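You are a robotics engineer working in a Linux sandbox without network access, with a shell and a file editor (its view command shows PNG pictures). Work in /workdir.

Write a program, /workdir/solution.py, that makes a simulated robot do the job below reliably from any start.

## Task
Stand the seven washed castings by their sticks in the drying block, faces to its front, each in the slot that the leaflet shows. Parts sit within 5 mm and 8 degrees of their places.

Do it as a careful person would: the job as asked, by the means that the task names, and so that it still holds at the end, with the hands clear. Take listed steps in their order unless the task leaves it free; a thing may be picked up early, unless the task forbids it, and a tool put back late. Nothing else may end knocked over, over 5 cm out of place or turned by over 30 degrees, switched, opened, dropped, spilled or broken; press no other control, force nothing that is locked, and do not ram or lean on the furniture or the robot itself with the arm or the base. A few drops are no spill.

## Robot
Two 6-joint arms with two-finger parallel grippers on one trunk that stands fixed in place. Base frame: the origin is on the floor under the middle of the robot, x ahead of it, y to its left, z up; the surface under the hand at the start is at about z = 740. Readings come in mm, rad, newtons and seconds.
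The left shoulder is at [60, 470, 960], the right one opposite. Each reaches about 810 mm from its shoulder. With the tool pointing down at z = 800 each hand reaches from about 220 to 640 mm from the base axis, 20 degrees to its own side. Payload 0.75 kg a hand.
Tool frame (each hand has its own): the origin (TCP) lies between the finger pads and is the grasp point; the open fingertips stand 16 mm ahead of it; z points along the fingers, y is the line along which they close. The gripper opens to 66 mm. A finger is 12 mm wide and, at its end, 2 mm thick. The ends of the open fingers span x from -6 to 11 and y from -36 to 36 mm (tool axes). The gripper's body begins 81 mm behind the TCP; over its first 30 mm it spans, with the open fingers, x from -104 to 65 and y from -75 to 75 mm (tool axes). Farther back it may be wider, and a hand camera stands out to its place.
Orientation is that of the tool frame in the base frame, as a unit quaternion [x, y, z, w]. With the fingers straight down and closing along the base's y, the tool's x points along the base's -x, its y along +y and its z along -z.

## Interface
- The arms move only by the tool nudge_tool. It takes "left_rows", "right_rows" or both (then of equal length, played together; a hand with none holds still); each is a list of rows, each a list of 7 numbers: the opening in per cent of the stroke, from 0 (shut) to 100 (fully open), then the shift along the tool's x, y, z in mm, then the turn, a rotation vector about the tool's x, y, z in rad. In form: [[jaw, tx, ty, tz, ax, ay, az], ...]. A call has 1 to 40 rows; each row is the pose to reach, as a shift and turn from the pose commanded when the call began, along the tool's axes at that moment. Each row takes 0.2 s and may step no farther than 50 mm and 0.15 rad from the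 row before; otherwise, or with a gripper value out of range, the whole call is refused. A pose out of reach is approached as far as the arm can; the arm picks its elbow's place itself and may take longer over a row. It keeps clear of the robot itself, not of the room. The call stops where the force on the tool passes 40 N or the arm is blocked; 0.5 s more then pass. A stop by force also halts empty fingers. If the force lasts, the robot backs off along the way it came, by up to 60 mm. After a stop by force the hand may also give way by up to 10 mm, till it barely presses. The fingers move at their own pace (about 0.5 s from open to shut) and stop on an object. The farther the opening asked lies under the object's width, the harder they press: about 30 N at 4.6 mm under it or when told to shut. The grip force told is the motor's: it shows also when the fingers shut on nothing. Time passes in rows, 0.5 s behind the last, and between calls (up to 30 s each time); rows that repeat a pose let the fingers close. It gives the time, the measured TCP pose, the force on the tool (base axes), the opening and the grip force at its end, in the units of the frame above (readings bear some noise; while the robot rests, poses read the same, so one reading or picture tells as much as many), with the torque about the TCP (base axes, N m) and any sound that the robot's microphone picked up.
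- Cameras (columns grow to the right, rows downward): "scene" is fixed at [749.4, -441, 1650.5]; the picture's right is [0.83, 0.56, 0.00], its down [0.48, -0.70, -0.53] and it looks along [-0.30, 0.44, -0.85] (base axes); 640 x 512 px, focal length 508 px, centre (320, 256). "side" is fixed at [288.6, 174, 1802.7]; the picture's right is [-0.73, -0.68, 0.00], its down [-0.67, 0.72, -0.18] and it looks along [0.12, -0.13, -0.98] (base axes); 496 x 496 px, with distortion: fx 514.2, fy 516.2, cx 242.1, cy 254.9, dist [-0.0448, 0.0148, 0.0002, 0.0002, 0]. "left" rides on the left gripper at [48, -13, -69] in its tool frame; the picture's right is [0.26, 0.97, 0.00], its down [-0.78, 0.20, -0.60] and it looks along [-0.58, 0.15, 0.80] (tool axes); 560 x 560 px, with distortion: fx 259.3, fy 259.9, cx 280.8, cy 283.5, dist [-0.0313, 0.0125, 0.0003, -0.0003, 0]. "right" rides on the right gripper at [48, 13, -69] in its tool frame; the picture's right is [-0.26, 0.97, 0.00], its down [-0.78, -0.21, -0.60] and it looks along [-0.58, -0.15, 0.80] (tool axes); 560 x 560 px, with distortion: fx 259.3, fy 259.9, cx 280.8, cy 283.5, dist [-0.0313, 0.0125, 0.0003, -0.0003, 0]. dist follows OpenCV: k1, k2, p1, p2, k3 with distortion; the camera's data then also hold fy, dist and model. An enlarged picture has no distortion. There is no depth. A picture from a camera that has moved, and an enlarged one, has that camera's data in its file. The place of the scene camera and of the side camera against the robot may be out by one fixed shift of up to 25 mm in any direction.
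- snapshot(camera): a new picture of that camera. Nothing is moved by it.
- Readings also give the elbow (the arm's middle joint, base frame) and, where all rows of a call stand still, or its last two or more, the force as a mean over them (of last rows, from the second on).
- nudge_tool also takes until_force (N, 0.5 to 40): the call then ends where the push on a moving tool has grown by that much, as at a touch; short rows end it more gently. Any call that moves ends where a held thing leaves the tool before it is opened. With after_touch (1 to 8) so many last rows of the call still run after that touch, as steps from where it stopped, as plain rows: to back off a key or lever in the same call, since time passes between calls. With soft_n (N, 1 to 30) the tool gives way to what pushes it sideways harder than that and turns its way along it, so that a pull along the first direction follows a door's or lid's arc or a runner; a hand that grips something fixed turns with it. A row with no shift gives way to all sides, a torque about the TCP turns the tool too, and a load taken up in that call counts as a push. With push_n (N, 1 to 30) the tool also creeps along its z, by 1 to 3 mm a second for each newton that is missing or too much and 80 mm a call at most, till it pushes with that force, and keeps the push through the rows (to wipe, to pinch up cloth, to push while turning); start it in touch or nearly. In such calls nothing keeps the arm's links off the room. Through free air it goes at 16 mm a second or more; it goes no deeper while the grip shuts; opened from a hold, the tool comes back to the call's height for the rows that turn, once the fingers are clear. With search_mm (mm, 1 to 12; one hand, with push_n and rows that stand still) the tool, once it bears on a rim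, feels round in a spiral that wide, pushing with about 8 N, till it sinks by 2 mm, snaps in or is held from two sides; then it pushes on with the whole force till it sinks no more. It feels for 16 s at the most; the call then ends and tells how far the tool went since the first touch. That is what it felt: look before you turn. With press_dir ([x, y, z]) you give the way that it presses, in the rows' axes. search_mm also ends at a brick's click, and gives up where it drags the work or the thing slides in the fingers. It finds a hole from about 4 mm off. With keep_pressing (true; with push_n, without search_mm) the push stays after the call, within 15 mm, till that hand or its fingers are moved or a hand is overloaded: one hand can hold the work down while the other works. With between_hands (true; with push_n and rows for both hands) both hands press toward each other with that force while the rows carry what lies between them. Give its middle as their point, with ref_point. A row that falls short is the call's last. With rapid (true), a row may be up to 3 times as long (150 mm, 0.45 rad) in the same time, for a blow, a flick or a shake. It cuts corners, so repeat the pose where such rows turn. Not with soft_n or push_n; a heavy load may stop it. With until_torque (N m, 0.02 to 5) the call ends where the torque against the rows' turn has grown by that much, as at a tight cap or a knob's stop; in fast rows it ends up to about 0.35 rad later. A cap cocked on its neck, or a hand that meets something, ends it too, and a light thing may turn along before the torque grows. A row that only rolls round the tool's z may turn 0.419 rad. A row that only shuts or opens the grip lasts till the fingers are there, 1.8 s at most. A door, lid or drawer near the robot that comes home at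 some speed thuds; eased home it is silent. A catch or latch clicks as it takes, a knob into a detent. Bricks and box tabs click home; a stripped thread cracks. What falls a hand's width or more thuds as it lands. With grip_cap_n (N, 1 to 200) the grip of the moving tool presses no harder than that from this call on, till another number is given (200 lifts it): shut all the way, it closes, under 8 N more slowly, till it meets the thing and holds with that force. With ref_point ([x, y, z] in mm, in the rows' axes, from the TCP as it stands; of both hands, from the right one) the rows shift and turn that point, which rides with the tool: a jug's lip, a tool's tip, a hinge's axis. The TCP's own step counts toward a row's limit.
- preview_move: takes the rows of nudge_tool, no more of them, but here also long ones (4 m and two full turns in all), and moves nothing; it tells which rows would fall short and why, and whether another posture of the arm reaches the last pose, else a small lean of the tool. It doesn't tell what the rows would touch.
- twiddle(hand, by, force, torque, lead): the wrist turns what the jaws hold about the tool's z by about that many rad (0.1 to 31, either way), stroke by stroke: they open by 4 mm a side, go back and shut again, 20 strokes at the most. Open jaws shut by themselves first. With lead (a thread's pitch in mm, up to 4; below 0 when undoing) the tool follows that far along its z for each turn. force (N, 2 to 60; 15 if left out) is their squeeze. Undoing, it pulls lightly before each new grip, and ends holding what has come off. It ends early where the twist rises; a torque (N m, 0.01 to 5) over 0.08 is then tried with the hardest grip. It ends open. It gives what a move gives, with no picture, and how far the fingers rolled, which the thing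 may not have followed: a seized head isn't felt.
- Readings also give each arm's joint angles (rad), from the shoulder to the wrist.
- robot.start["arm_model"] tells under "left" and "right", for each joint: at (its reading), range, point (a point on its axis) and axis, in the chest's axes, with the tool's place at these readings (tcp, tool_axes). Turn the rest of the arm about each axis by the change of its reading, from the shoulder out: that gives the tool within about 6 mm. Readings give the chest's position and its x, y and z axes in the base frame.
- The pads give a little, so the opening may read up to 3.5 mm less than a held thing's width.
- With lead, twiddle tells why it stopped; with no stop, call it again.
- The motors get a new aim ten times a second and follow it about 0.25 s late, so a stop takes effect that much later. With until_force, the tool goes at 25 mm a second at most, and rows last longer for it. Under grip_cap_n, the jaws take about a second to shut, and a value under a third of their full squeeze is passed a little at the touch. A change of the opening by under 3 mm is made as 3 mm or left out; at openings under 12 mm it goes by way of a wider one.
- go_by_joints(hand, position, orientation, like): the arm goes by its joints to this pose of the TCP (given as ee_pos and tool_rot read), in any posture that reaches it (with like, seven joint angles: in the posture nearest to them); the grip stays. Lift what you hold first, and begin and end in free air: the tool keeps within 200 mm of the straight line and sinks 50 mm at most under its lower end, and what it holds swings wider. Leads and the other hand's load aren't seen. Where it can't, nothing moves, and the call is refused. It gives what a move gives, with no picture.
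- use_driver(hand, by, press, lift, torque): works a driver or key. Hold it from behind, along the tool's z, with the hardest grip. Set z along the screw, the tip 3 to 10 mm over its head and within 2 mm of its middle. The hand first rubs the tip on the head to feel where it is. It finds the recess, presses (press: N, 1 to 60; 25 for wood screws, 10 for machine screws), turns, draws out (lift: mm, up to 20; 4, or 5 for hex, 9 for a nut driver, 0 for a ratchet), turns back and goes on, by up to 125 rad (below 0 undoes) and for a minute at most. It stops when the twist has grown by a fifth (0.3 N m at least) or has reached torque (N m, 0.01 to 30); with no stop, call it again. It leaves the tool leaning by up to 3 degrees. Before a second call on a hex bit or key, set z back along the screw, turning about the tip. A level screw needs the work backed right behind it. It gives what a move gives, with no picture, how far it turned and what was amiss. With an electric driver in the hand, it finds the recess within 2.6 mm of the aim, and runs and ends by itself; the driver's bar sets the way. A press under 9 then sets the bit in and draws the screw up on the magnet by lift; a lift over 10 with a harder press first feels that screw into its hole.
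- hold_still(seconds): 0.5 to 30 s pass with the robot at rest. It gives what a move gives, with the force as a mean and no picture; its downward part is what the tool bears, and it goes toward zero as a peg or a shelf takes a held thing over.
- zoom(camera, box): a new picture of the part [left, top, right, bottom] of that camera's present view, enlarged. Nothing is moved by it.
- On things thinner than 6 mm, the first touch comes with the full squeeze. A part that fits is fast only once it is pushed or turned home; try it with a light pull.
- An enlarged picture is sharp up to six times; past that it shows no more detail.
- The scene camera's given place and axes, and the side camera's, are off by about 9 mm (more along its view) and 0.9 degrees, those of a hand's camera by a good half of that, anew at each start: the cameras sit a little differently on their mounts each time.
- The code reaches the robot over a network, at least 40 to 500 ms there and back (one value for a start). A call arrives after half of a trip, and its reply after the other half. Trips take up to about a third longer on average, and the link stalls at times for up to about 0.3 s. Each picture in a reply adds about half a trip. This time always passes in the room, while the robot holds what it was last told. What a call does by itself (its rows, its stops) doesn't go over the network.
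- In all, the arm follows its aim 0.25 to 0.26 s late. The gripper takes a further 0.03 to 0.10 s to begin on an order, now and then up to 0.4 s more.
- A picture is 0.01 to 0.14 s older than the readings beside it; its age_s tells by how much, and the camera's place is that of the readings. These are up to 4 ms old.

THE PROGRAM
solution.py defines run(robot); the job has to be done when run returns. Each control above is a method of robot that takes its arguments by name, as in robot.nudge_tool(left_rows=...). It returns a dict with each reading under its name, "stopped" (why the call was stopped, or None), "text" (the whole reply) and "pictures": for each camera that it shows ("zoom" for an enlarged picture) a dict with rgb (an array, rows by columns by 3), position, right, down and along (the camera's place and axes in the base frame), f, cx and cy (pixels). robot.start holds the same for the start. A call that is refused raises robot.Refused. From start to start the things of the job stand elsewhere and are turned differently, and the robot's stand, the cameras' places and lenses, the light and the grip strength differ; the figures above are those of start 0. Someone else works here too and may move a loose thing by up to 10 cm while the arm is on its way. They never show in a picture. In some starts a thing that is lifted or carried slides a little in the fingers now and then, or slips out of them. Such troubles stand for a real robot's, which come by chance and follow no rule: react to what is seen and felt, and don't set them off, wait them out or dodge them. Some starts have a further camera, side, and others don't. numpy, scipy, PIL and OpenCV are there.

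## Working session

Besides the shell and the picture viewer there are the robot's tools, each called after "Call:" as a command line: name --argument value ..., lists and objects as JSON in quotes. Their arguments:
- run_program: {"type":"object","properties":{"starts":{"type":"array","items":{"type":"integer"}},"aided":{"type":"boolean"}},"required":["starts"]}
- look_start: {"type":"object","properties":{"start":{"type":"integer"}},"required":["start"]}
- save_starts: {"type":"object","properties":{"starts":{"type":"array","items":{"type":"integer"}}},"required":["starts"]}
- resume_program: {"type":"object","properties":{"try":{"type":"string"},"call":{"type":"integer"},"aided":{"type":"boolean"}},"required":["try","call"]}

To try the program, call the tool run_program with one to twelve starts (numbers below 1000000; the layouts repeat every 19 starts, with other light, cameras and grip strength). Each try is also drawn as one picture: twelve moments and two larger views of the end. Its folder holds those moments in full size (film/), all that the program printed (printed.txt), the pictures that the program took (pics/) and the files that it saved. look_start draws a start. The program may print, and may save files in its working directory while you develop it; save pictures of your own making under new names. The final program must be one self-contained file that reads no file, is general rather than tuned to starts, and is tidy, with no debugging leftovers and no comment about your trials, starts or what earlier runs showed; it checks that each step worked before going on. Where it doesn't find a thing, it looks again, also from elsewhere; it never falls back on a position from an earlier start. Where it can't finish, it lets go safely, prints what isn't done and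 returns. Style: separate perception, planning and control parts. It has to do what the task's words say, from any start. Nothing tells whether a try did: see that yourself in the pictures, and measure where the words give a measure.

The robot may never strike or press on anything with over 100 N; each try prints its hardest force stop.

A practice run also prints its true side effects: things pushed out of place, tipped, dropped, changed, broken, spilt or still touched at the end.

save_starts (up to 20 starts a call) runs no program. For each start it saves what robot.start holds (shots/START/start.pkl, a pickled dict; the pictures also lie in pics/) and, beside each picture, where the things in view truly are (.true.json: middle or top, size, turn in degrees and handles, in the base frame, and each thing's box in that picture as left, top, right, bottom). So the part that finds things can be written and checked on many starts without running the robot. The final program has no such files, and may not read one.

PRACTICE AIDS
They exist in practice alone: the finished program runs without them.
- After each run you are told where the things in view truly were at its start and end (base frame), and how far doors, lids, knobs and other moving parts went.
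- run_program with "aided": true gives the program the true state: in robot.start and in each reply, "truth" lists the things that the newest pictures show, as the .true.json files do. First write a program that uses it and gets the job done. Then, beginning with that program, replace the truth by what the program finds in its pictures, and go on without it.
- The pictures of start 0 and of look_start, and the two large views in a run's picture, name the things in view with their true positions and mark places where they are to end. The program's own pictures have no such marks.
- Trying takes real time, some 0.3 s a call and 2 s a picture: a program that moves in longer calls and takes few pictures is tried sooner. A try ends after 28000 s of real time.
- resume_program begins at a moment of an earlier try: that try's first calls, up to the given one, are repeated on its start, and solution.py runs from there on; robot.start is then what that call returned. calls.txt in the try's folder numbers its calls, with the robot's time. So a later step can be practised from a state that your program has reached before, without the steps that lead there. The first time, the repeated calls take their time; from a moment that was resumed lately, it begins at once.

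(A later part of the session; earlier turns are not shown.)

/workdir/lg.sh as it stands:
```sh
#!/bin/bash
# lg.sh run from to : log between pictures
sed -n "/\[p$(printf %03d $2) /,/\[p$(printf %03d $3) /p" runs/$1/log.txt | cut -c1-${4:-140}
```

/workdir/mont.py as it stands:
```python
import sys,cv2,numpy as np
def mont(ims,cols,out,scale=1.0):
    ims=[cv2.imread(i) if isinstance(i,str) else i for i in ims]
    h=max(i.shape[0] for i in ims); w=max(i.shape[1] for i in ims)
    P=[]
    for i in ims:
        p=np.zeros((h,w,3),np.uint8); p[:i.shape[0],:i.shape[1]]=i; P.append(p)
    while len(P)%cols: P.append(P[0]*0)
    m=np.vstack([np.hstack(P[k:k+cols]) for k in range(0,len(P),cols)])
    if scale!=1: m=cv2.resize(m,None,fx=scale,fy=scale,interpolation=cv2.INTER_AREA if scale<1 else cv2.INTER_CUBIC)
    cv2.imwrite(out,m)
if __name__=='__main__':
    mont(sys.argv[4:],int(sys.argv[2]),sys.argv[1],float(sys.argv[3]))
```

Call:
run_program --starts '[146,154,155,156,158,159,160,161,162,163,165,166]'

```text
start 146: the program ran to its end; ended at 1181 s after 670 calls; force stops 0; side effects: none; picture: runs/030_start146/film.png
truly, at the start (base frame, mm): drying block middle [440.0, -52.0, 771.0], turned -89.0 degrees; washed stone portal middle [368.0, 342.0, 764.0], turned -89.0 degrees; washed brick portal middle [367.0, 212.0, 764.0], turned -89.0 degrees; washed bridge face middle [378.0, -330.0, 764.0], turned -89.0 degrees; washed left-hand stone wall middle [325.0, -136.0, 764.0], turned -89.0 degrees; washed right-hand stone wall middle [388.0, -461.0, 764.0], turned -89.0 degrees; washed left-hand brick wall middle [321.0, 74.0, 764.0], turned -89.0 degrees; washed right-hand brick wall middle [323.0, -37.0, 764.0], turned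 -89.0 degrees; long work board middle [372.0, -53.0, 750.0], turned -89.0 degrees
truly, at the end (base frame, mm): drying block middle [440.0, -51.0, 771.0], turned -89.0 degrees; washed stone portal middle [411.0, 73.0, 827.0], turned -89.0 degrees; washed brick portal middle [414.0, -40.0, 824.0], turned -89.0 degrees; washed bridge face middle [416.0, -169.0, 824.0], turned -89.0 degrees; washed left-hand stone wall middle [454.0, 85.0, 831.0], turned -89.0 degrees; washed right-hand stone wall middle [456.0, -7.0, 831.0], turned -89.0 degrees; washed left-hand brick wall middle [458.0, -95.0, 831.0], turned -89.0 degrees; washed right-hand brick wall middle [460.0, -188.0, 831.0], turned -89.0 degrees; red lead middle [571.0, 574.0, 742.0]; white lead middle [571.0, 608.0, 742.0]; yellow lead middle [619.0, 557.0, 742.0]; long work board middle [372.0, -53.0, 750.0], turned -89.0 degrees; green lead middle [571.0, 642.0, 742.0]; blue lead middle [619.0, 591.0, 742.0]; drying leaflet middle [685.0, -180.0, 873.0], turned -107.0 degrees; black lead middle [619.0, 625.0, 742.0]
57 moved in hand 0 -1 -2
85 the bridge face doesn't seem to stand in its slot
97 survey incomplete
109 survey incomplete
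121 survey incomplete
126 moved in hand 0 -2 0
126 the stone portal has moved in the fingers
141 survey incomplete
153 survey incomplete
165 survey incomplete
174 no move
186 survey incomplete
198 survey incomplete
210 survey incomplete
210 no move
222 survey incomplete
234 survey incomplete
246 survey incomplete
246 no move
258 survey incomplete
270 survey incomplete
282 survey incomplete
Not done: the bridge face.

start 154: the program ran to its end; ended at 667 s after 346 calls; force stops 0; side effects: none; picture: runs/030_start154/film.png
truly, at the start (base frame, mm): drying block middle [443.0, -55.0, 771.0], turned -90.0 degrees; washed stone portal middle [379.0, 340.0, 764.0], turned -90.0 degrees; washed brick portal middle [376.0, 210.0, 764.0], turned -90.0 degrees; washed bridge face middle [376.0, -332.0, 764.0], turned -90.0 degrees; washed left-hand stone wall middle [327.0, -137.0, 764.0], turned -90.0 degrees; washed right-hand stone wall middle [383.0, -463.0, 764.0], turned -90.0 degrees; washed left-hand brick wall middle [327.0, 73.0, 764.0], turned -90.0 degrees; washed right-hand brick wall middle [327.0, -38.0, 764.0], turned -90.0 degrees; long work board middle [375.0, -55.0, 750.0], turned -90.0 degrees; drying leaflet middle [656.0, -99.0, 873.0], turned -78.0 degrees
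truly, at the end (base frame, mm): drying block middle [443.0, -55.0, 771.0], turned -90.0 degrees; washed stone portal middle [416.0, 69.0, 827.0], turned -91.0 degrees; washed brick portal middle [417.0, -43.0, 824.0], turned -90.0 degrees; washed bridge face middle [417.0, -173.0, 824.0], turned -90.0 degrees; washed left-hand stone wall middle [460.0, 82.0, 831.0], turned -90.0 degrees; washed right-hand stone wall middle [460.0, -11.0, 831.0], turned -90.0 degrees; washed left-hand brick wall middle [460.0, -99.0, 831.0], turned -90.0 degrees; washed right-hand brick wall middle [460.0, -191.0, 831.0], turned -90.0 degrees; red lead middle [571.0, 574.0, 742.0]; white lead middle [571.0, 608.0, 742.0]; yellow lead middle [619.0, 557.0, 742.0]; green lead middle [571.0, 642.0, 742.0]; blue lead middle [619.0, 591.0, 742.0]; long work board middle [375.0, -55.0, 750.0], turned -90.0 degrees; black lead middle [619.0, 625.0, 742.0]; drying leaflet middle [656.0, -99.0, 873.0], turned -78.0 degrees
All seven castings stand in their slots.

start 155: the program ran to its end; ended at 1228 s after 687 calls; force stops 0; side effects: none; picture: runs/030_start155/film.png
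truly, at the start (base frame, mm): drying block middle [445.0, -3.0, 771.0], turned -91.0 degrees; washed stone portal middle [385.0, 393.0, 764.0], turned -91.0 degrees; washed brick portal middle [381.0, 263.0, 764.0], turned -91.0 degrees; washed bridge face middle [374.0, -279.0, 764.0], turned -91.0 degrees; washed left-hand stone wall middle [328.0, -83.0, 764.0], turned -91.0 degrees; washed right-hand stone wall middle [380.0, -410.0, 764.0], turned -91.0 degrees; washed left-hand brick wall middle [330.0, 127.0, 764.0], turned -91.0 degrees; washed right-hand brick wall middle [329.0, 16.0, 764.0], turned -91.0 degrees; long work board middle [377.0, -2.0, 750.0], turned -91.0 degrees
truly, at the end (base frame, mm): drying block middle [445.0, -3.0, 771.0], turned -91.0 degrees; washed stone portal middle [419.0, 123.0, 827.0], turned -91.0 degrees; washed brick portal middle [419.0, 9.0, 824.0], turned -92.0 degrees; washed bridge face middle [417.0, -120.0, 824.0], turned -91.0 degrees; washed left-hand stone wall middle [463.0, 133.0, 831.0], turned -91.0 degrees; washed right-hand stone wall middle [462.0, 42.0, 831.0], turned -91.0 degrees; washed left-hand brick wall middle [461.0, -46.0, 831.0], turned -91.0 degrees; washed right-hand brick wall middle [460.0, -138.0, 831.0], turned -91.0 degrees; yellow plug middle [341.0, 608.0, 746.0], turned -91.0 degrees; red plug middle [293.0, 625.0, 746.0], turned -91.0 degrees; blue plug middle [341.0, 642.0, 746.0], turned -91.0 degrees; white plug middle [293.0, 659.0, 746.0], turned -91.0 degrees; black plug middle [341.0, 676.0, 746.0], turned -91.0 degrees; green plug middle [293.0, 693.0, 746.0], turned -91.0 degrees; red lead middle [571.0, 624.0, 742.0]; white lead middle [571.0, 658.0, 742.0]
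25 the left-hand brick wall has moved in the fingers
27 moved in hand 6 -4 -6
44 the left arm was stopped: stopped in row 9 (left hand): the held
60 moved in hand 0 2 0
97 replan
102 moved in hand 0 4 0
107 moved in hand 0 4 0
108 moved in hand 0 3 0
121 the left arm was stopped: stopped in row 8 (left hand): the held
134 replan
136 the fingers don't get down to the bridge face's stick
149 replan
167 the stone portal doesn't seem to stand in its slot
180 replan
182 replan
All seven castings stand in their slots.

start 156: the program ran to its end; ended at 612 s after 336 calls; force stops 0; side effects: none; picture: runs/030_start156/film.png
truly, at the start (base frame, mm): drying block middle [443.0, -5.0, 771.0], turned -90.0 degrees; washed stone portal middle [378.0, 390.0, 764.0], turned -90.0 degrees; washed brick portal middle [376.0, 260.0, 764.0], turned -90.0 degrees; washed bridge face middle [376.0, -282.0, 764.0], turned -90.0 degrees; washed left-hand stone wall middle [327.0, -87.0, 764.0], turned -90.0 degrees; washed right-hand stone wall middle [383.0, -413.0, 764.0], turned -90.0 degrees; washed left-hand brick wall middle [327.0, 123.0, 764.0], turned -90.0 degrees; washed right-hand brick wall middle [327.0, 12.0, 764.0], turned -90.0 degrees; long work board middle [375.0, -5.0, 750.0], turned -90.0 degrees
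truly, at the end (base frame, mm): drying block middle [443.0, -5.0, 771.0], turned -90.0 degrees; washed stone portal middle [416.0, 119.0, 827.0], turned -90.0 degrees; washed brick portal middle [416.0, 7.0, 824.0], turned -90.0 degrees; washed bridge face middle [416.0, -123.0, 824.0], turned -90.0 degrees; washed left-hand stone wall middle [460.0, 132.0, 831.0], turned -90.0 degrees; washed right-hand stone wall middle [460.0, 39.0, 831.0], turned -90.0 degrees; washed left-hand brick wall middle [460.0, -49.0, 831.0], turned -90.0 degrees; washed right-hand brick wall middle [460.0, -141.0, 831.0], turned -90.0 degrees; yellow plug middle [340.0, 608.0, 746.0], turned -91.0 degrees; red plug middle [292.0, 625.0, 746.0], turned -91.0 degrees; blue plug middle [340.0, 642.0, 746.0], turned -91.0 degrees; white plug middle [292.0, 659.0, 746.0], turned -91.0 degrees; black plug middle [340.0, 676.0, 746.0], turned -91.0 degrees; green plug middle [292.0, 693.0, 746.0], turned -91.0 degrees; red lead middle [571.0, 624.0, 742.0]; white lead middle [571.0, 658.0, 742.0]
All seven castings stand in their slots.

start 158: the program ran to its end; ended at 793 s after 422 calls; force stops 0; side effects: none; picture: runs/030_start158/film.png
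truly, at the start (base frame, mm): drying block middle [493.0, 45.0, 771.0], turned -90.0 degrees; washed stone portal middle [429.0, 440.0, 764.0], turned -90.0 degrees; washed brick portal middle [426.0, 310.0, 764.0], turned -90.0 degrees; washed bridge face middle [426.0, -232.0, 764.0], turned -90.0 degrees; washed left-hand stone wall middle [377.0, -37.0, 764.0], turned -90.0 degrees; washed right-hand stone wall middle [433.0, -363.0, 764.0], turned -90.0 degrees; washed left-hand brick wall middle [377.0, 173.0, 764.0], turned -90.0 degrees; washed right-hand brick wall middle [377.0, 62.0, 764.0], turned -90.0 degrees; long work board middle [425.0, 45.0, 750.0], turned -90.0 degrees
truly, at the end (base frame, mm): drying block middle [494.0, 45.0, 771.0], turned -90.0 degrees; washed stone portal middle [466.0, 170.0, 827.0], turned -90.0 degrees; washed brick portal middle [467.0, 57.0, 824.0], turned -90.0 degrees; washed bridge face middle [467.0, -73.0, 824.0], turned -90.0 degrees; washed left-hand stone wall middle [510.0, 181.0, 831.0], turned -90.0 degrees; washed right-hand stone wall middle [510.0, 89.0, 831.0], turned -90.0 degrees; washed left-hand brick wall middle [510.0, 1.0, 831.0], turned -90.0 degrees; washed right-hand brick wall middle [511.0, -91.0, 831.0], turned -90.0 degrees; red plug middle [343.0, 675.0, 746.0], turned -91.0 degrees; long work board middle [425.0, 45.0, 750.0], turned -90.0 degrees
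31 moved in hand 0 2 0
62 moved in hand 0 4 0
93 the left arm was stopped: stopped in row 8 (left hand): the held
All seven castings stand in their slots.

start 159: the program ran to its end; ended at 933 s after 490 calls; force stops 0; side effects: none; picture: runs/030_start159/film.png
truly, at the start (base frame, mm): drying block middle [493.0, 45.0, 771.0], turned -90.0 degrees; washed stone portal middle [428.0, 440.0, 764.0], turned -90.0 degrees; washed brick portal middle [425.0, 310.0, 764.0], turned -90.0 degrees; washed bridge face middle [426.0, -232.0, 764.0], turned -90.0 degrees; washed left-hand stone wall middle [377.0, -37.0, 764.0], turned -90.0 degrees; washed right-hand stone wall middle [433.0, -363.0, 764.0], turned -90.0 degrees; washed left-hand brick wall middle [377.0, 173.0, 764.0], turned -90.0 degrees; washed right-hand brick wall middle [377.0, 62.0, 764.0], turned -90.0 degrees; long work board middle [425.0, 45.0, 750.0], turned -90.0 degrees
truly, at the end (base frame, mm): drying block middle [493.0, 45.0, 771.0], turned -90.0 degrees; washed stone portal middle [466.0, 170.0, 827.0], turned -90.0 degrees; washed brick portal middle [466.0, 57.0, 824.0], turned -90.0 degrees; washed bridge face middle [466.0, -73.0, 824.0], turned -90.0 degrees; washed left-hand stone wall middle [510.0, 181.0, 831.0], turned -90.0 degrees; washed right-hand stone wall middle [510.0, 89.0, 831.0], turned -90.0 degrees; washed left-hand brick wall middle [509.0, 1.0, 831.0], turned -90.0 degrees; washed right-hand brick wall middle [509.0, -92.0, 831.0], turned -90.0 degrees; yellow plug middle [390.0, 658.0, 746.0], turned -91.0 degrees; red plug middle [342.0, 675.0, 746.0], turned -91.0 degrees; blue plug middle [390.0, 692.0, 746.0],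 turned -91.0 degrees; white plug middle [342.0, 709.0, 746.0], turned -91.0 degrees; black plug middle [390.0, 726.0, 746.0], turned -91.0 degrees; green plug middle [342.0, 743.0, 746.0], turned -91.0 degrees; long work board middle [425.0, 45.0, 750.0], turned -90.0 degrees
31 moved in hand 0 2 0
37 moved in hand 0 4 0
59 moved in hand 0 4 0
59 the right-hand brick wall has moved in the fingers
78 moved in hand 0 9 0
All seven castings stand in their slots.

start 160: the program ran to its end; ended at 867 s after 491 calls; force stops 0; side effects: none; picture: runs/030_start160/film.png
truly, at the start (base frame, mm): drying block middle [443.0, -5.0, 771.0], turned -90.0 degrees; washed stone portal middle [378.0, 390.0, 764.0], turned -90.0 degrees; washed brick portal middle [376.0, 260.0, 764.0], turned -90.0 degrees; washed bridge face middle [376.0, -282.0, 764.0], turned -90.0 degrees; washed left-hand stone wall middle [327.0, -87.0, 764.0], turned -90.0 degrees; washed right-hand stone wall middle [383.0, -413.0, 764.0], turned -90.0 degrees; washed left-hand brick wall middle [327.0, 123.0, 764.0], turned -90.0 degrees; washed right-hand brick wall middle [327.0, 12.0, 764.0], turned -90.0 degrees; long work board middle [375.0, -5.0, 750.0], turned -90.0 degrees; drying leaflet middle [653.0, -103.0, 873.0], turned -81.0 degrees
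truly, at the end (base frame, mm): drying block middle [443.0, -5.0, 771.0], turned -90.0 degrees; washed stone portal middle [416.0, 119.0, 827.0], turned -90.0 degrees; washed brick portal middle [417.0, 7.0, 824.0], turned -90.0 degrees; washed bridge face middle [416.0, -123.0, 824.0], turned -90.0 degrees; washed left-hand stone wall middle [460.0, 131.0, 831.0], turned -90.0 degrees; washed right-hand stone wall middle [460.0, 38.0, 831.0], turned -90.0 degrees; washed left-hand brick wall middle [460.0, -49.0, 831.0], turned -90.0 degrees; washed right-hand brick wall middle [460.0, -141.0, 831.0], turned -90.0 degrees; yellow plug middle [340.0, 608.0, 746.0], turned -91.0 degrees; red plug middle [292.0, 625.0, 746.0], turned -91.0 degrees; blue plug middle [340.0, 642.0, 746.0], turned -91.0 degrees; white plug middle [292.0, 659.0, 746.0], turned -91.0 degrees; black plug middle [340.0, 676.0, 746.0], turned -91.0 degrees; green plug middle [292.0, 693.0, 746.0], turned -91.0 degrees; red lead middle [571.0, 624.0, 742.0]; white lead middle [571.0, 658.0, 742.0]
56 moved in hand 0 2 0
56 the right-hand stone wall has moved in the fingers
94 moved in hand 0 5 0
94 the bridge face has moved in the fingers
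114 moved in hand 0 6 0
114 the bridge face has moved in the fingers
116 moved in hand 0 6 0
All seven castings stand in their slots.

start 161: the program ran to its end; ended at 662 s after 333 calls; force stops 0; side effects: none; picture: runs/030_start161/film.png
truly, at the start (base frame, mm): drying block middle [441.0, -2.0, 771.0], turned -86.0 degrees; washed stone portal middle [352.0, 389.0, 764.0], turned -86.0 degrees; washed brick portal middle [357.0, 259.0, 764.0], turned -86.0 degrees; washed bridge face middle [391.0, -282.0, 764.0], turned -86.0 degrees; washed left-hand stone wall middle [330.0, -91.0, 764.0], turned -86.0 degrees; washed right-hand stone wall middle [406.0, -413.0, 764.0], turned -86.0 degrees; washed left-hand brick wall middle [317.0, 119.0, 764.0], turned -86.0 degrees; washed right-hand brick wall middle [324.0, 8.0, 764.0], turned -86.0 degrees; long work board middle [373.0, -6.0, 750.0], turned -86.0 degrees; drying leaflet middle [691.0, 0.0, 873.0], turned -94.0 degrees
truly, at the end (base frame, mm): drying block middle [441.0, -1.0, 771.0], turned -87.0 degrees; washed stone portal middle [406.0, 122.0, 827.0], turned -87.0 degrees; washed brick portal middle [413.0, 9.0, 824.0], turned -87.0 degrees; washed bridge face middle [421.0, -120.0, 824.0], turned -87.0 degrees; washed left-hand stone wall middle [449.0, 135.0, 831.0], turned -86.0 degrees; washed right-hand stone wall middle [455.0, 44.0, 831.0], turned -87.0 degrees; washed left-hand brick wall middle [460.0, -45.0, 831.0], turned -86.0 degrees; washed right-hand brick wall middle [466.0, -136.0, 831.0], turned -87.0 degrees; yellow plug middle [341.0, 608.0, 746.0], turned -91.0 degrees; red plug middle [293.0, 625.0, 746.0], turned -91.0 degrees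; blue plug middle [341.0, 642.0, 746.0], turned -91.0 degrees; white plug middle [293.0, 659.0, 746.0], turned -91.0 degrees; black plug middle [341.0, 676.0, 746.0], turned -91.0 degrees; green plug middle [293.0, 693.0, 746.0], turned -91.0 degrees; red lead middle [571.0, 624.0, 742.0]; white lead middle [571.0, 658.0, 742.0]
All seven castings stand in their slots.

start 162: the program ran to its end; ended at 693 s after 396 calls; force stops 0; side effects: none; picture: runs/030_start162/film.png
truly, at the start (base frame, mm): drying block middle [443.0, 45.0, 771.0], turned -90.0 degrees; washed stone portal middle [379.0, 440.0, 764.0], turned -90.0 degrees; washed brick portal middle [376.0, 310.0, 764.0], turned -90.0 degrees; washed bridge face middle [376.0, -232.0, 764.0], turned -90.0 degrees; washed left-hand stone wall middle [327.0, -37.0, 764.0], turned -90.0 degrees; washed right-hand stone wall middle [383.0, -363.0, 764.0], turned -90.0 degrees; washed left-hand brick wall middle [327.0, 173.0, 764.0], turned -90.0 degrees; washed right-hand brick wall middle [327.0, 62.0, 764.0], turned -90.0 degrees; long work board middle [375.0, 45.0, 750.0], turned -90.0 degrees
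truly, at the end (base frame, mm): drying block middle [442.0, 45.0, 771.0], turned -90.0 degrees; washed stone portal middle [416.0, 170.0, 827.0], turned -90.0 degrees; washed brick portal middle [416.0, 57.0, 824.0], turned -90.0 degrees; washed bridge face middle [416.0, -72.0, 824.0], turned -90.0 degrees; washed left-hand stone wall middle [459.0, 181.0, 831.0], turned -90.0 degrees; washed right-hand stone wall middle [459.0, 89.0, 831.0], turned -90.0 degrees; washed left-hand brick wall middle [459.0, 1.0, 831.0], turned -90.0 degrees; washed right-hand brick wall middle [459.0, -90.0, 831.0], turned -90.0 degrees; yellow plug middle [341.0, 658.0, 746.0], turned -91.0 degrees; red plug middle [293.0, 675.0, 746.0], turned -91.0 degrees; blue plug middle [341.0, 692.0, 746.0], turned -91.0 degrees; white plug middle [293.0, 709.0, 746.0], turned -91.0 degrees; black plug middle [341.0, 726.0, 746.0], turned -91.0 degrees; green plug middle [293.0, 743.0, 746.0], turned -91.0 degrees; long work board middle [375.0, 45.0, 750.0], turned -90.0 degrees; red lead middle [571.0, 674.0, 742.0]
31 moved in hand 0 -6 0
46 moved in hand 0 3 0
62 moved in hand 0 3 0
All seven castings stand in their slots.

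start 163: the program ran to its end; ended at 634 s after 333 calls; force stops 0; side effects: none; picture: runs/030_start163/film.png
truly, at the start (base frame, mm): drying block middle [443.0, -5.0, 771.0], turned -90.0 degrees; washed stone portal middle [378.0, 390.0, 764.0], turned -90.0 degrees; washed brick portal middle [376.0, 260.0, 764.0], turned -90.0 degrees; washed bridge face middle [376.0, -282.0, 764.0], turned -90.0 degrees; washed left-hand stone wall middle [327.0, -87.0, 764.0], turned -90.0 degrees; washed right-hand stone wall middle [383.0, -413.0, 764.0], turned -90.0 degrees; washed left-hand brick wall middle [327.0, 123.0, 764.0], turned -90.0 degrees; washed right-hand brick wall middle [327.0, 12.0, 764.0], turned -90.0 degrees; long work board middle [375.0, -5.0, 750.0], turned -90.0 degrees; drying leaflet middle [687.0, 25.0, 873.0], turned -81.0 degrees
truly, at the end (base frame, mm): drying block middle [443.0, -5.0, 771.0], turned -90.0 degrees; washed stone portal middle [416.0, 120.0, 827.0], turned -90.0 degrees; washed brick portal middle [417.0, 7.0, 824.0], turned -90.0 degrees; washed bridge face middle [417.0, -122.0, 824.0], turned -90.0 degrees; washed left-hand stone wall middle [460.0, 131.0, 831.0], turned -90.0 degrees; washed right-hand stone wall middle [460.0, 40.0, 831.0], turned -90.0 degrees; washed left-hand brick wall middle [460.0, -49.0, 831.0], turned -90.0 degrees; washed right-hand brick wall middle [460.0, -141.0, 831.0], turned -90.0 degrees; yellow plug middle [340.0, 608.0, 746.0], turned -91.0 degrees; red lead middle [571.0, 624.0, 742.0]; white lead middle [571.0, 658.0, 742.0]; yellow lead middle [619.0, 607.0, 742.0]; blue lead middle [619.0, 641.0, 742.0]; green lead middle [571.0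, 692.0, 742.0]; black lead middle [619.0, 675.0, 742.0]
75 no block at first look
All seven castings stand in their slots.

start 165: the program ran to its end; ended at 658 s after 356 calls; force stops 0; side effects: none; picture: runs/030_start165/film.png
truly, at the start (base frame, mm): drying block middle [440.0, -52.0, 771.0], turned -89.0 degrees; washed stone portal middle [368.0, 342.0, 764.0], turned -89.0 degrees; washed brick portal middle [367.0, 212.0, 764.0], turned -89.0 degrees; washed bridge face middle [378.0, -330.0, 764.0], turned -89.0 degrees; washed left-hand stone wall middle [325.0, -136.0, 764.0], turned -89.0 degrees; washed right-hand stone wall middle [388.0, -461.0, 764.0], turned -89.0 degrees; washed left-hand brick wall middle [321.0, 74.0, 764.0], turned -89.0 degrees; washed right-hand brick wall middle [323.0, -37.0, 764.0], turned -89.0 degrees; long work board middle [372.0, -53.0, 750.0], turned -89.0 degrees; drying leaflet middle [685.0, -180.0, 873.0], turned -107.0 degrees
truly, at the end (base frame, mm): drying block middle [440.0, -52.0, 771.0], turned -89.0 degrees; washed stone portal middle [410.0, 72.0, 827.0], turned -89.0 degrees; washed brick portal middle [413.0, -40.0, 824.0], turned -89.0 degrees; washed bridge face middle [415.0, -170.0, 824.0], turned -89.0 degrees; washed left-hand stone wall middle [454.0, 85.0, 831.0], turned -89.0 degrees; washed right-hand stone wall middle [455.0, -7.0, 831.0], turned -89.0 degrees; washed left-hand brick wall middle [457.0, -95.0, 831.0], turned -89.0 degrees; washed right-hand brick wall middle [459.0, -187.0, 831.0], turned -89.0 degrees; yellow plug middle [341.0, 558.0, 746.0], turned -91.0 degrees; red plug middle [293.0, 575.0, 746.0], turned -91.0 degrees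; blue plug middle [341.0, 592.0, 746.0], turned -91.0 degrees; white plug middle [293.0, 609.0, 746.0], turned -91.0 degrees; black plug middle [341.0, 626.0, 746.0], turned -91.0 degrees; green plug middle [293.0, 643.0, 746.0], turned -91.0 degrees; red lead middle [571.0, 574.0, 742.0]; white lead middle [571.0, 608.0, 742.0]
All seven castings stand in their slots.

start 166: the program ran to its end; ended at 1571 s after 792 calls; force stops 0; side effects: none; picture: runs/030_start166/film.png
truly, at the start (base frame, mm): drying block middle [443.0, 45.0, 771.0], turned -90.0 degrees; washed stone portal middle [379.0, 440.0, 764.0], turned -90.0 degrees; washed brick portal middle [376.0, 310.0, 764.0], turned -90.0 degrees; washed bridge face middle [376.0, -232.0, 764.0], turned -90.0 degrees; washed left-hand stone wall middle [327.0, -37.0, 764.0], turned -90.0 degrees; washed right-hand stone wall middle [383.0, -363.0, 764.0], turned -90.0 degrees; washed left-hand brick wall middle [327.0, 173.0, 764.0], turned -90.0 degrees; washed right-hand brick wall middle [327.0, 62.0, 764.0], turned -90.0 degrees; long work board middle [375.0, 45.0, 750.0], turned -90.0 degrees
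truly, at the end (base frame, mm): drying block middle [443.0, 45.0, 771.0], turned -90.0 degrees; washed stone portal middle [416.0, 170.0, 827.0], turned -90.0 degrees; washed brick portal middle [416.0, 57.0, 824.0], turned -90.0 degrees; washed bridge face middle [417.0, -73.0, 824.0], turned -90.0 degrees; washed left-hand stone wall middle [459.0, 181.0, 831.0], turned -90.0 degrees; washed right-hand stone wall middle [460.0, 89.0, 831.0], turned -90.0 degrees; washed left-hand brick wall middle [460.0, 1.0, 831.0], turned -90.0 degrees; washed right-hand brick wall middle [460.0, -91.0, 831.0], turned -90.0 degrees; yellow plug middle [341.0, 658.0, 746.0], turned -91.0 degrees; red plug middle [293.0, 675.0, 746.0], turned -91.0 degrees; blue plug middle [341.0, 692.0, 746.0], turned -91.0 degrees; white plug middle [293.0, 709.0, 746.0], turned -91.0 degrees; black plug middle [341.0, 726.0, 746.0], turned -91.0 degrees; long work board middle [375.0, 45.0, 750.0], turned -90.0 degrees; green plug middle [293.0, 743.0, 746.0], turned -91.0 degrees; red lead middle [571.0, 674.0, 742.0]
23 moved in hand -7 39 2
39 moved in hand 0 5 0
53 moved in hand 0 2 0
60 moved in hand 0 2 0
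60 the right-hand brick wall has moved in the fingers
61 moved in hand 0 5 0
80 moved in hand -6 40 0
87 moved in hand 0 3 0
87 the right-hand brick wall has moved in the fingers
89 moved in hand 0 3 0
107 moved in hand 0 4 0
107 the right-hand brick wall has moved in the fingers
136 moved in hand 0 4 0
144 the right-hand stone wall has moved in the fingers
145 moved in hand 0 8 0
164 moved in hand 0 3 0
164 the right-hand stone wall has moved in the fingers
200 the right arm was stopped: stopped in row 6 (right hand): the he
221 the stone portal doesn't seem to stand in its slot
All seven castings stand in their slots.
```

```bash
cd /workdir; ./lg.sh 030_start146 84 85 170 | grep -v "miss \["; grep "^standing" runs/030_start146/log.txt | tail -22; ./lg.sh 030_start155 167 167 170| grep -v "miss \["| head -5;  ./lg.sh 030_start166 221 221 170| grep -v "miss \["|head -4; ./lg.sh 030_start163 75 76 170| grep -v "miss \["; python mont.py v/a.png 3 1 runs/030_start146/p085.png runs/030_start155/p167.png runs/030_start166/p221.png runs/030_start163/p075.png runs/030_start146/p097.png runs/030_start146/p109.png
```

```text
  [p084 right f=800 tcp [  39.6 -116.6  823.8]]
shaft 0.69 0.7
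  t=529.2 right tcp [  40.3 -115.6  825.2] o 24.0 F [0.7, 0.9, -1.7] e [-3 20  4 -1 -9  1]  
  t=531.4 right tcp [  14.  -115.7  838.8] o 24.0 F [3.6, 2.5, -4.0] e [-5 37 -2 -2 -3  9]  
  t=533.1 right tcp [ -11.1 -115.2  849.3] o 49.9 F [2.5, 3.5, -3.4] e [-4 34 -2 -1 -6  1]  
  [p085 right f=259 tcp [ -11.3 -115.3  848.4]]
standing [0. 0. 0. 0. 0. 0.] 0.0
standing [0. 0. 0. 0. 0. 0.] 0.0
standing [ 0.15  0.04  1.02  0.65 -1.16 -0.28] 0.94
standing [-2.02 -0.19 -0.09 -1.13 -0.47 -0.25] 1.0
standing [ 1.54  0.31  1.26 -0.24 -1.24  0.95] 0.6
standing [-1.38  0.07  0.18  0.69 -0.94  2.08] 0.35
standing [-0.06  0.17  0.26  0.7  -2.24 -2.39] 0.98
standing [-0.24  0.43  0.52 -0.64 -1.98  3.09] 0.97
standing [ 2.06 -1.04  0.73  0.65 -2.91 -2.95] 0.94
standing [ 1.26 -0.6   0.58 -0.31 -2.57  2.31] 0.91
standing [ 2.26 -0.42  1.37  0.08 -2.19  0.18] 0.97
standing [-1.65 -0.96 -0.47 -0.67 -2.19  1.26] 0.93
standing [ 0.99 -0.91  0.19 -1.14 -2.84  2.36] 0.39
standing [ 1.55  0.28  1.28 -0.27 -1.24  0.95] 0.6
standing [-0.06  0.19  0.26  0.7  -2.24 -2.38] 0.98
standing [ 0.45  0.61  0.58 -0.73 -2.09  2.95] 0.88
standing [ 1.22 -0.81  1.26  1.02 -2.15 -3.03] 0.89
standing [ 1.24 -0.57  0.55 -0.31 -2.56  2.32] 0.91
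standing [ 0.88 -0.02  0.77  0.23 -1.97  0.  ] 0.94
standing [-1.67 -0.92 -0.49 -0.67 -2.19  1.26] 0.93
standing [ 0.31 -0.78 -0.54 -0.82 -2.77  1.81] 0.62
standing [ 0.96 -0.88  0.16 -1.14 -2.84  2.37] 0.39
  [p167 left f=259 tcp [-13.7 123.1 846.6]]
standing [ 0.86 -0.49  1.34  0.07 -1.66 -0.17] 0.68
EVENT the stone portal doesn't seem to stand in its slot
  t=1038.4 left tcp [-13.1 123.5 846.8] o 50.0 F [2.2, -3.6, -3.3] e [-2 44 -4  4 -1  2]  
  t=1040.8 left tcp [-45.1 122.6 860.1] o 50.0 F [0.9, -4.3, -4.5] e [-4 41 -2 -4 -9  1]  
  [p221 left f=259 tcp [-11.2 123.4 848.2]]
standing [ 0.91 -0.79  1.55  0.02 -1.62 -0.38] 0.63
EVENT the stone portal doesn't seem to stand in its slot
  t=1415.0 left tcp [-11.2 123.3 848.3] o 49.9 F [1.3, -2.6, -3.2] e [-5 38 -8 -1 -6  2]  
  [p075 right f=259 tcp [ -17.6 -119.   874.9]]
block marks [-8.2  -0.81 11.24] 1.5258901
block shares [0.48 0.31 0.47]
block shares [0.1  0.14 0.25]
EVENT no block at first look
  t=490.4 right tcp [ -56.6 -118.7  889.4] o 9.0 F [2.2, 4.1, -3.1] e [ -4  32   1  -1 -11  -5]  
  [p076 right f=648 tcp [ -56.6 -119.   888.8]]
```

View /workdir/v/a.png

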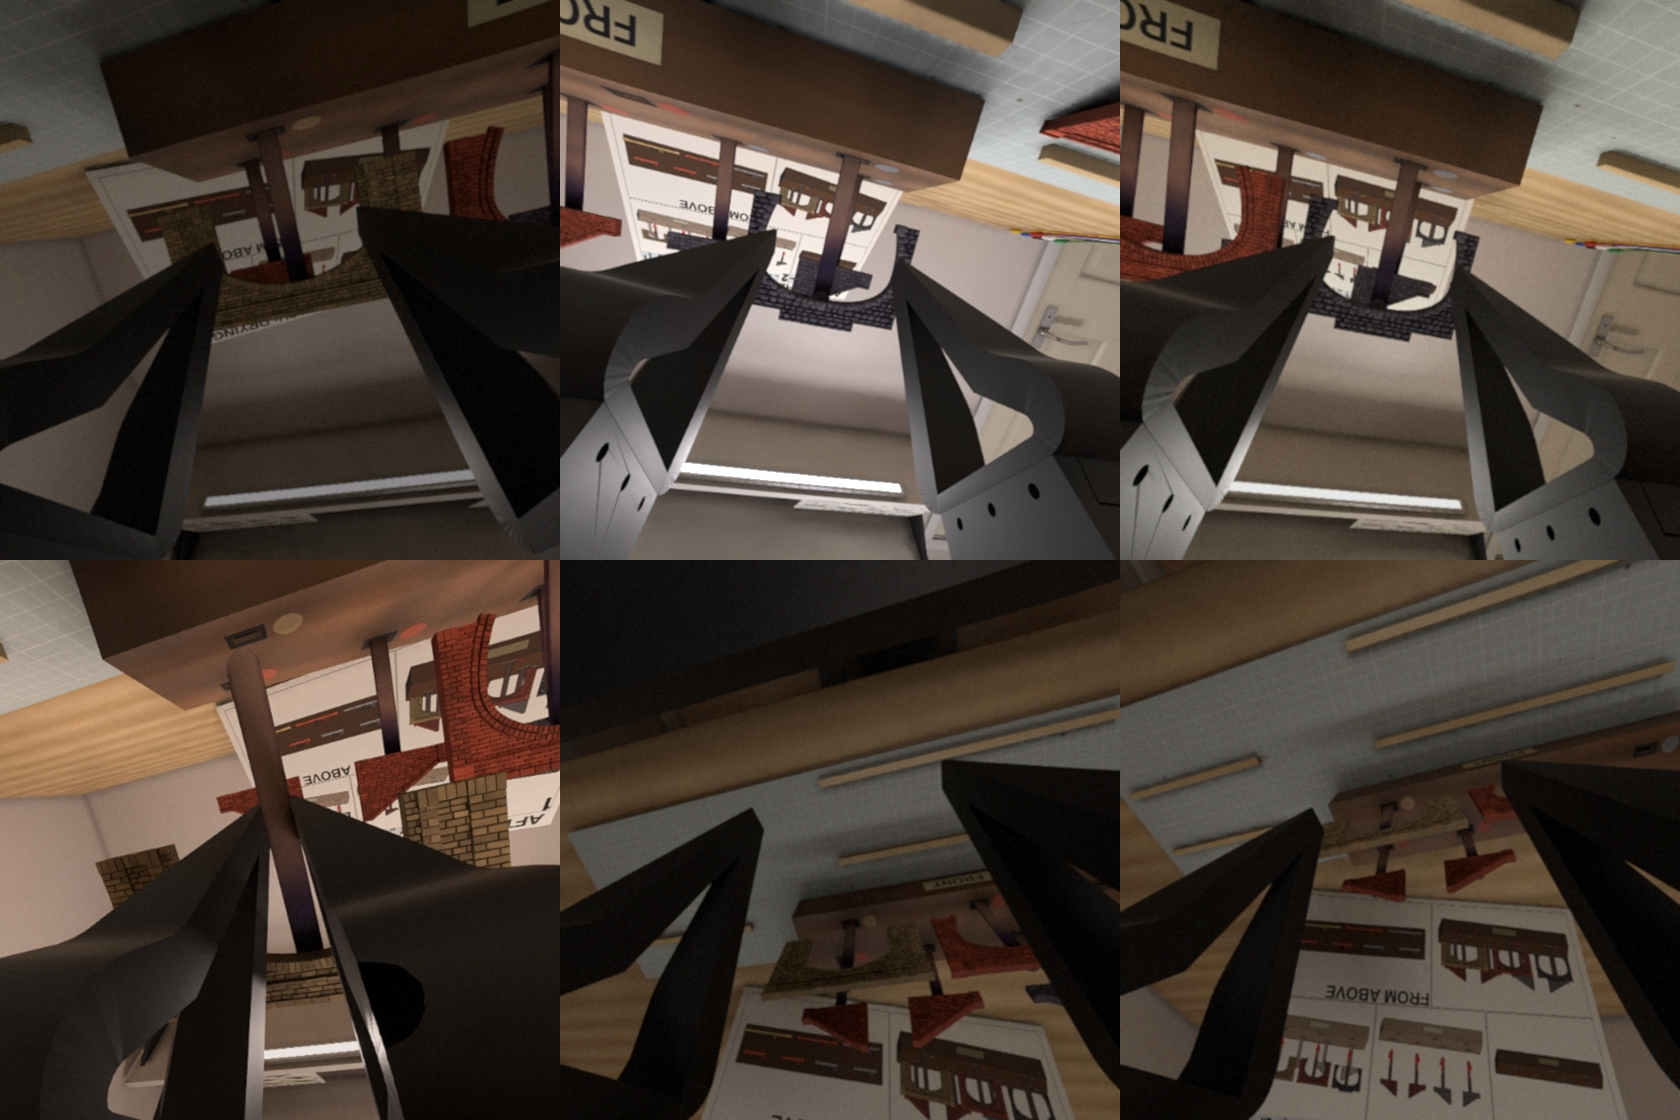

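```bash
cd /workdir; cat src/10_things.py | head -120; sed -n 1,60p dev.py
```

```text
# ======================================================================================================
# The things
# ======================================================================================================

# The board, with its ruled mat and its rails.
TABLE_Z, BOARD_Z, RAIL_Z = 740.0, 751.0, 760.0
BOARD_HALF = np.array([115.0, 450.0])
GRID_ORIGIN, GRID_PITCH, BOLD_EVERY = np.array([15.0, 0.0]), 10.0, 5
RAIL_WIDTH = 8.0
# Each pair of rails: x of the near and of the far one, y of their right and left ends.
RAILS = ((-30.0, 52.0, 240.0, 420.0), (-100.0, -13.0, -120.0, 160.0), (-30.0, 52.0, -430.0, -250.0))

# The block.  Each slot has a dark frame around it, and a dot in its casting's colour to its left.
BLOCK_Z = 791.0
BLOCK_HALF = np.array([40.0, 180.0])
SLOT_FRAME_HALF = np.array([5.6, 9.5])
DOT_OFFSET, DOT_RADIUS = 20.0, 6.93
SLOT_DEPTH, MARK_THICKNESS = 25.0, 0.2

# A stick is bare up to STICK_CLEAN from its tip, and stained by the wash beyond.  FACE_Z is its casting's face.
STICK_HALF_WIDTH, STICK_HALF_THICK = 4.95, 1.0
STICK_CLEAN, STICK_LENGTH = 64.0, 112.0
FACE_Z = 6.5


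@dataclass(frozen=True)
class Casting:
    """A casting on its stick.  Its frame: origin at the stick's tip, x up the stick, z out of the face."""
    name: str
    colour: str
    outline: tuple
    stick_top: float
    slot: tuple
    step: int


def mirrored(points):
    return tuple((x, -y) for x, y in reversed(points))


def symmetric(half):
    return half + mirrored(half)


WALL = ((91.5, -24.4), (129.0, -24.4), (129.0, -19.5), (102.0, 23.0), (102.0, 31.6), (91.5, 31.6))
STONE_PORTAL = symmetric(((120.3, 22.0), (114.3, 22.0), (114.3, 46.3), (52.5, 46.3), (52.5, 32.3), (57.0, 33.5),
                          (70.0, 37.3), (80.0, 38.3), (88.0, 37.0), (94.0, 33.0), (99.0, 26.0), (102.5, 16.0),
                          (104.0, 5.0)))
BRICK_PORTAL = symmetric(((115.0, 51.7), (48.5, 51.7), (48.5, 28.5), (60.0, 32.5), (72.0, 34.3), (82.0, 32.5),
                          (89.0, 27.0), (94.0, 18.0), (97.4, 5.0)))
BRIDGE = symmetric(((115.0, 63.2), (50.0, 63.2), (50.0, 36.2), (85.5, 36.2), (91.5, 26.0), (95.5, 15.0), (97.3, 5.0)))

# The leaflet: step 2 fills the back row, step 3 the front row.  Slots are given in the block's frame: x to its
# back, y to the left as seen from its front.
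CASTINGS = (
    Casting("left-hand stone wall", "stone", WALL, 91.5, (22.0, 135.0), 2),
    Casting("right-hand stone wall", "stone", mirrored(WALL), 91.5, (22.0, 45.0), 2),
    Casting("left-hand brick wall", "brick", WALL, 91.5, (22.0, -45.0), 2),
    Casting("right-hand brick wall", "brick", mirrored(WALL), 91.5, (22.0, -135.0), 2),
    Casting("stone portal", "stone", STONE_PORTAL, 100.0, (-22.0, 125.0), 3),
    Casting("brick portal", "brick", BRICK_PORTAL, 97.5, (-22.0, 12.0), 3),
    Casting("bridge face", "sand", BRIDGE, 97.5, (-22.0, -118.0), 3),
)

# Brightness, red-green and yellow-blue tone against the mat (see tones), and how far each may stray.
COLOURS = {
    "stick": ((-0.2, 0.245, 0.11), (0.5, 0.06, 0.05)),
    "held stick": ((-0.9, 0.30, 0.16), (1.2, 0.13, 0.10)),
    "wash": ((-0.95, 0.21, -0.33), (0.6, 0.12, 0.12)),
    "stone": ((-0.65, 0.10, -0.11), (0.6, 0.06, 0.07)),
    "brick": ((-0.55, 0.69, 0.21), (0.7, 0.22, 0.14)),
    "sand": ((-0.3, 0.18, 0.27), (0.5, 0.08, 0.10)),
    "block": ((-0.6, 0.26, 0.165), (0.6, 0.08, 0.06)),
    "frame": ((-1.5, 0.06, 0.0), (1.0, 0.14, 0.11)),
    "stone dot": ((-0.3, 0.03, -0.05), (0.8, 0.11, 0.11)),
    "brick dot": ((-0.5, 0.62, 0.16), (0.8, 0.2, 0.15)),
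    "sand dot": ((-0.2, 0.16, 0.25), (0.7, 0.08, 0.08)),
}

# A finger in the tool frame, y counted from its pad outwards: the outline that the hand's camera sees of its end,
# and points around the rest of it.
FINGER_OUTLINE = np.array([[12.2, 9.0, -4.0], [9.2, 2.4, 10.7], [7.5, 1.1, 16.2], [-2.9, 1.0, 16.1], [-9.7, 2.8, -4.0]])
FINGER_BODY = np.vstack([FINGER_OUTLINE, [[7.5, 3.0, 16.2], [19.0, 26.0, -42.0], [19.0, 1.0, -42.0],
                                          [-25.0, 5.0, -50.0], [-25.0, 30.0, -50.0]]])
FINGER_ROOT = np.array([[x, y, z] for x, z in ((20.0, -36.0), (0.0, -40.0), (22.0, -50.0)) for y in (6.0, 45.0)])
# The fingers' widest opening, how much they fall short of a smaller one, and the point between their pads.
FULL_OPENING, JAW_LAG = 66.0, 0.55
PAD = np.array([2.0, 0.0, 9.0])

# The hand as convex pieces, each with the room that it needs.  A piece is a list of cross-sections
# (z, least x, greatest x, least y, greatest y) in the tool frame; a finger's y counts from its pad outwards.
FINGER_PIECES = ((0.5, ((16.2, -3, 7.5, 0, 3), (-4, -10, 12.2, 0, 10))),
                 (3.0, ((-4, -10, 12.2, 0, 10), (-45, -25, 20, 0, 32), (-81, -25, 22, 0, 45))))
HAND_PIECES = ((8.0, ((-81, -30, 35, -75, 75), (-111, -30, 35, -75, 75))),
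               (7.0, ((-58, 36, 65, -32, 32), (-111, 30, 65, -32, 32))),
               (9.0, ((-80, -66, -60, -22, 22), (-96, -104, -25, -22, 22), (-117, -112, -25, -22, 22),
                      (-145, -70, -25, -22, 22))),
               (10.0, ((-111, -38, 38, -38, 38), (-235, -38, 38, -38, 38))))
# The plate that the robot stands on: its front and its top, in the base frame.
STAND_X, STAND_Z = 190.0, 833.0




# ---- development hooks ----
import pickle as _pickle, time as _time
np.set_printoptions(suppress=True, linewidth=220, precision=2)
_LOG, _TXT, _N = [], open("log.txt", "w"), [0]


def trace(*w):
    if w[0] == "picture":
        arm, p = w[1], w[2]; _N[0] += 1
        cv2.imwrite(f"p{_N[0]:03d}.png", p["rgb"][..., ::-1])
        _LOG.append(("picture", _N[0], arm.side, {k: v for k, v in p.items() if k != "rgb"}, arm.pose(), arm.mount, arm.opening, arm.cast, arm.joints, arm.camera_doubt()))
        print(f"  [p{_N[0]:03d} {arm.side} f={p['f']:.0f} tcp {arm.pose()[:3, 3].round(1)}]", file=_TXT)
    elif w[0] == "play":
        arm, r = w[1], w[2]; h = arm.side
        print(f"  t={r['t']} {h} tcp {arm.pose()[:3, 3].round(1)} o {arm.opening} F {r[h + '_contact_force']} e {(1e3 * (arm.joints - arm.aim)).round().astype(int)} {r['stopped'] or ''} {r.get('sound') or r.get('sounds') or ''}", file=_TXT)
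        _LOG.append(("play", h, {k: v for k, v in r.items() if k != "pictures"}, arm.aim, arm.joints))
    elif w[0] in ("fix", "follow", "keep"):
        _LOG.append(w)
        if w[0] == "follow": print("      miss", (1e3 * (w[4] - w[2])).round().astype(int), "turn", (1e3 * w[3]).round().astype(int), file=_TXT)
    else:
        print(*w, file=_TXT)
        if str(w[0]).startswith("EVENT"): print(_N[0], " ".join(map(str, w))[6:70])
    _TXT.flush()


_run = run


def run(robot):
    try:
        _run(robot)
        p = robot.snapshot(camera="scene")["pictures"]["scene"]; cv2.imwrite("end_scene.png", p["rgb"][..., ::-1])
    finally:
        _pickle.dump(_LOG, open("log.pkl", "wb"))


def report(trouble):
    trace("EVENT", trouble if isinstance(trouble, Trouble) else "CRASH " + repr(trouble))
```

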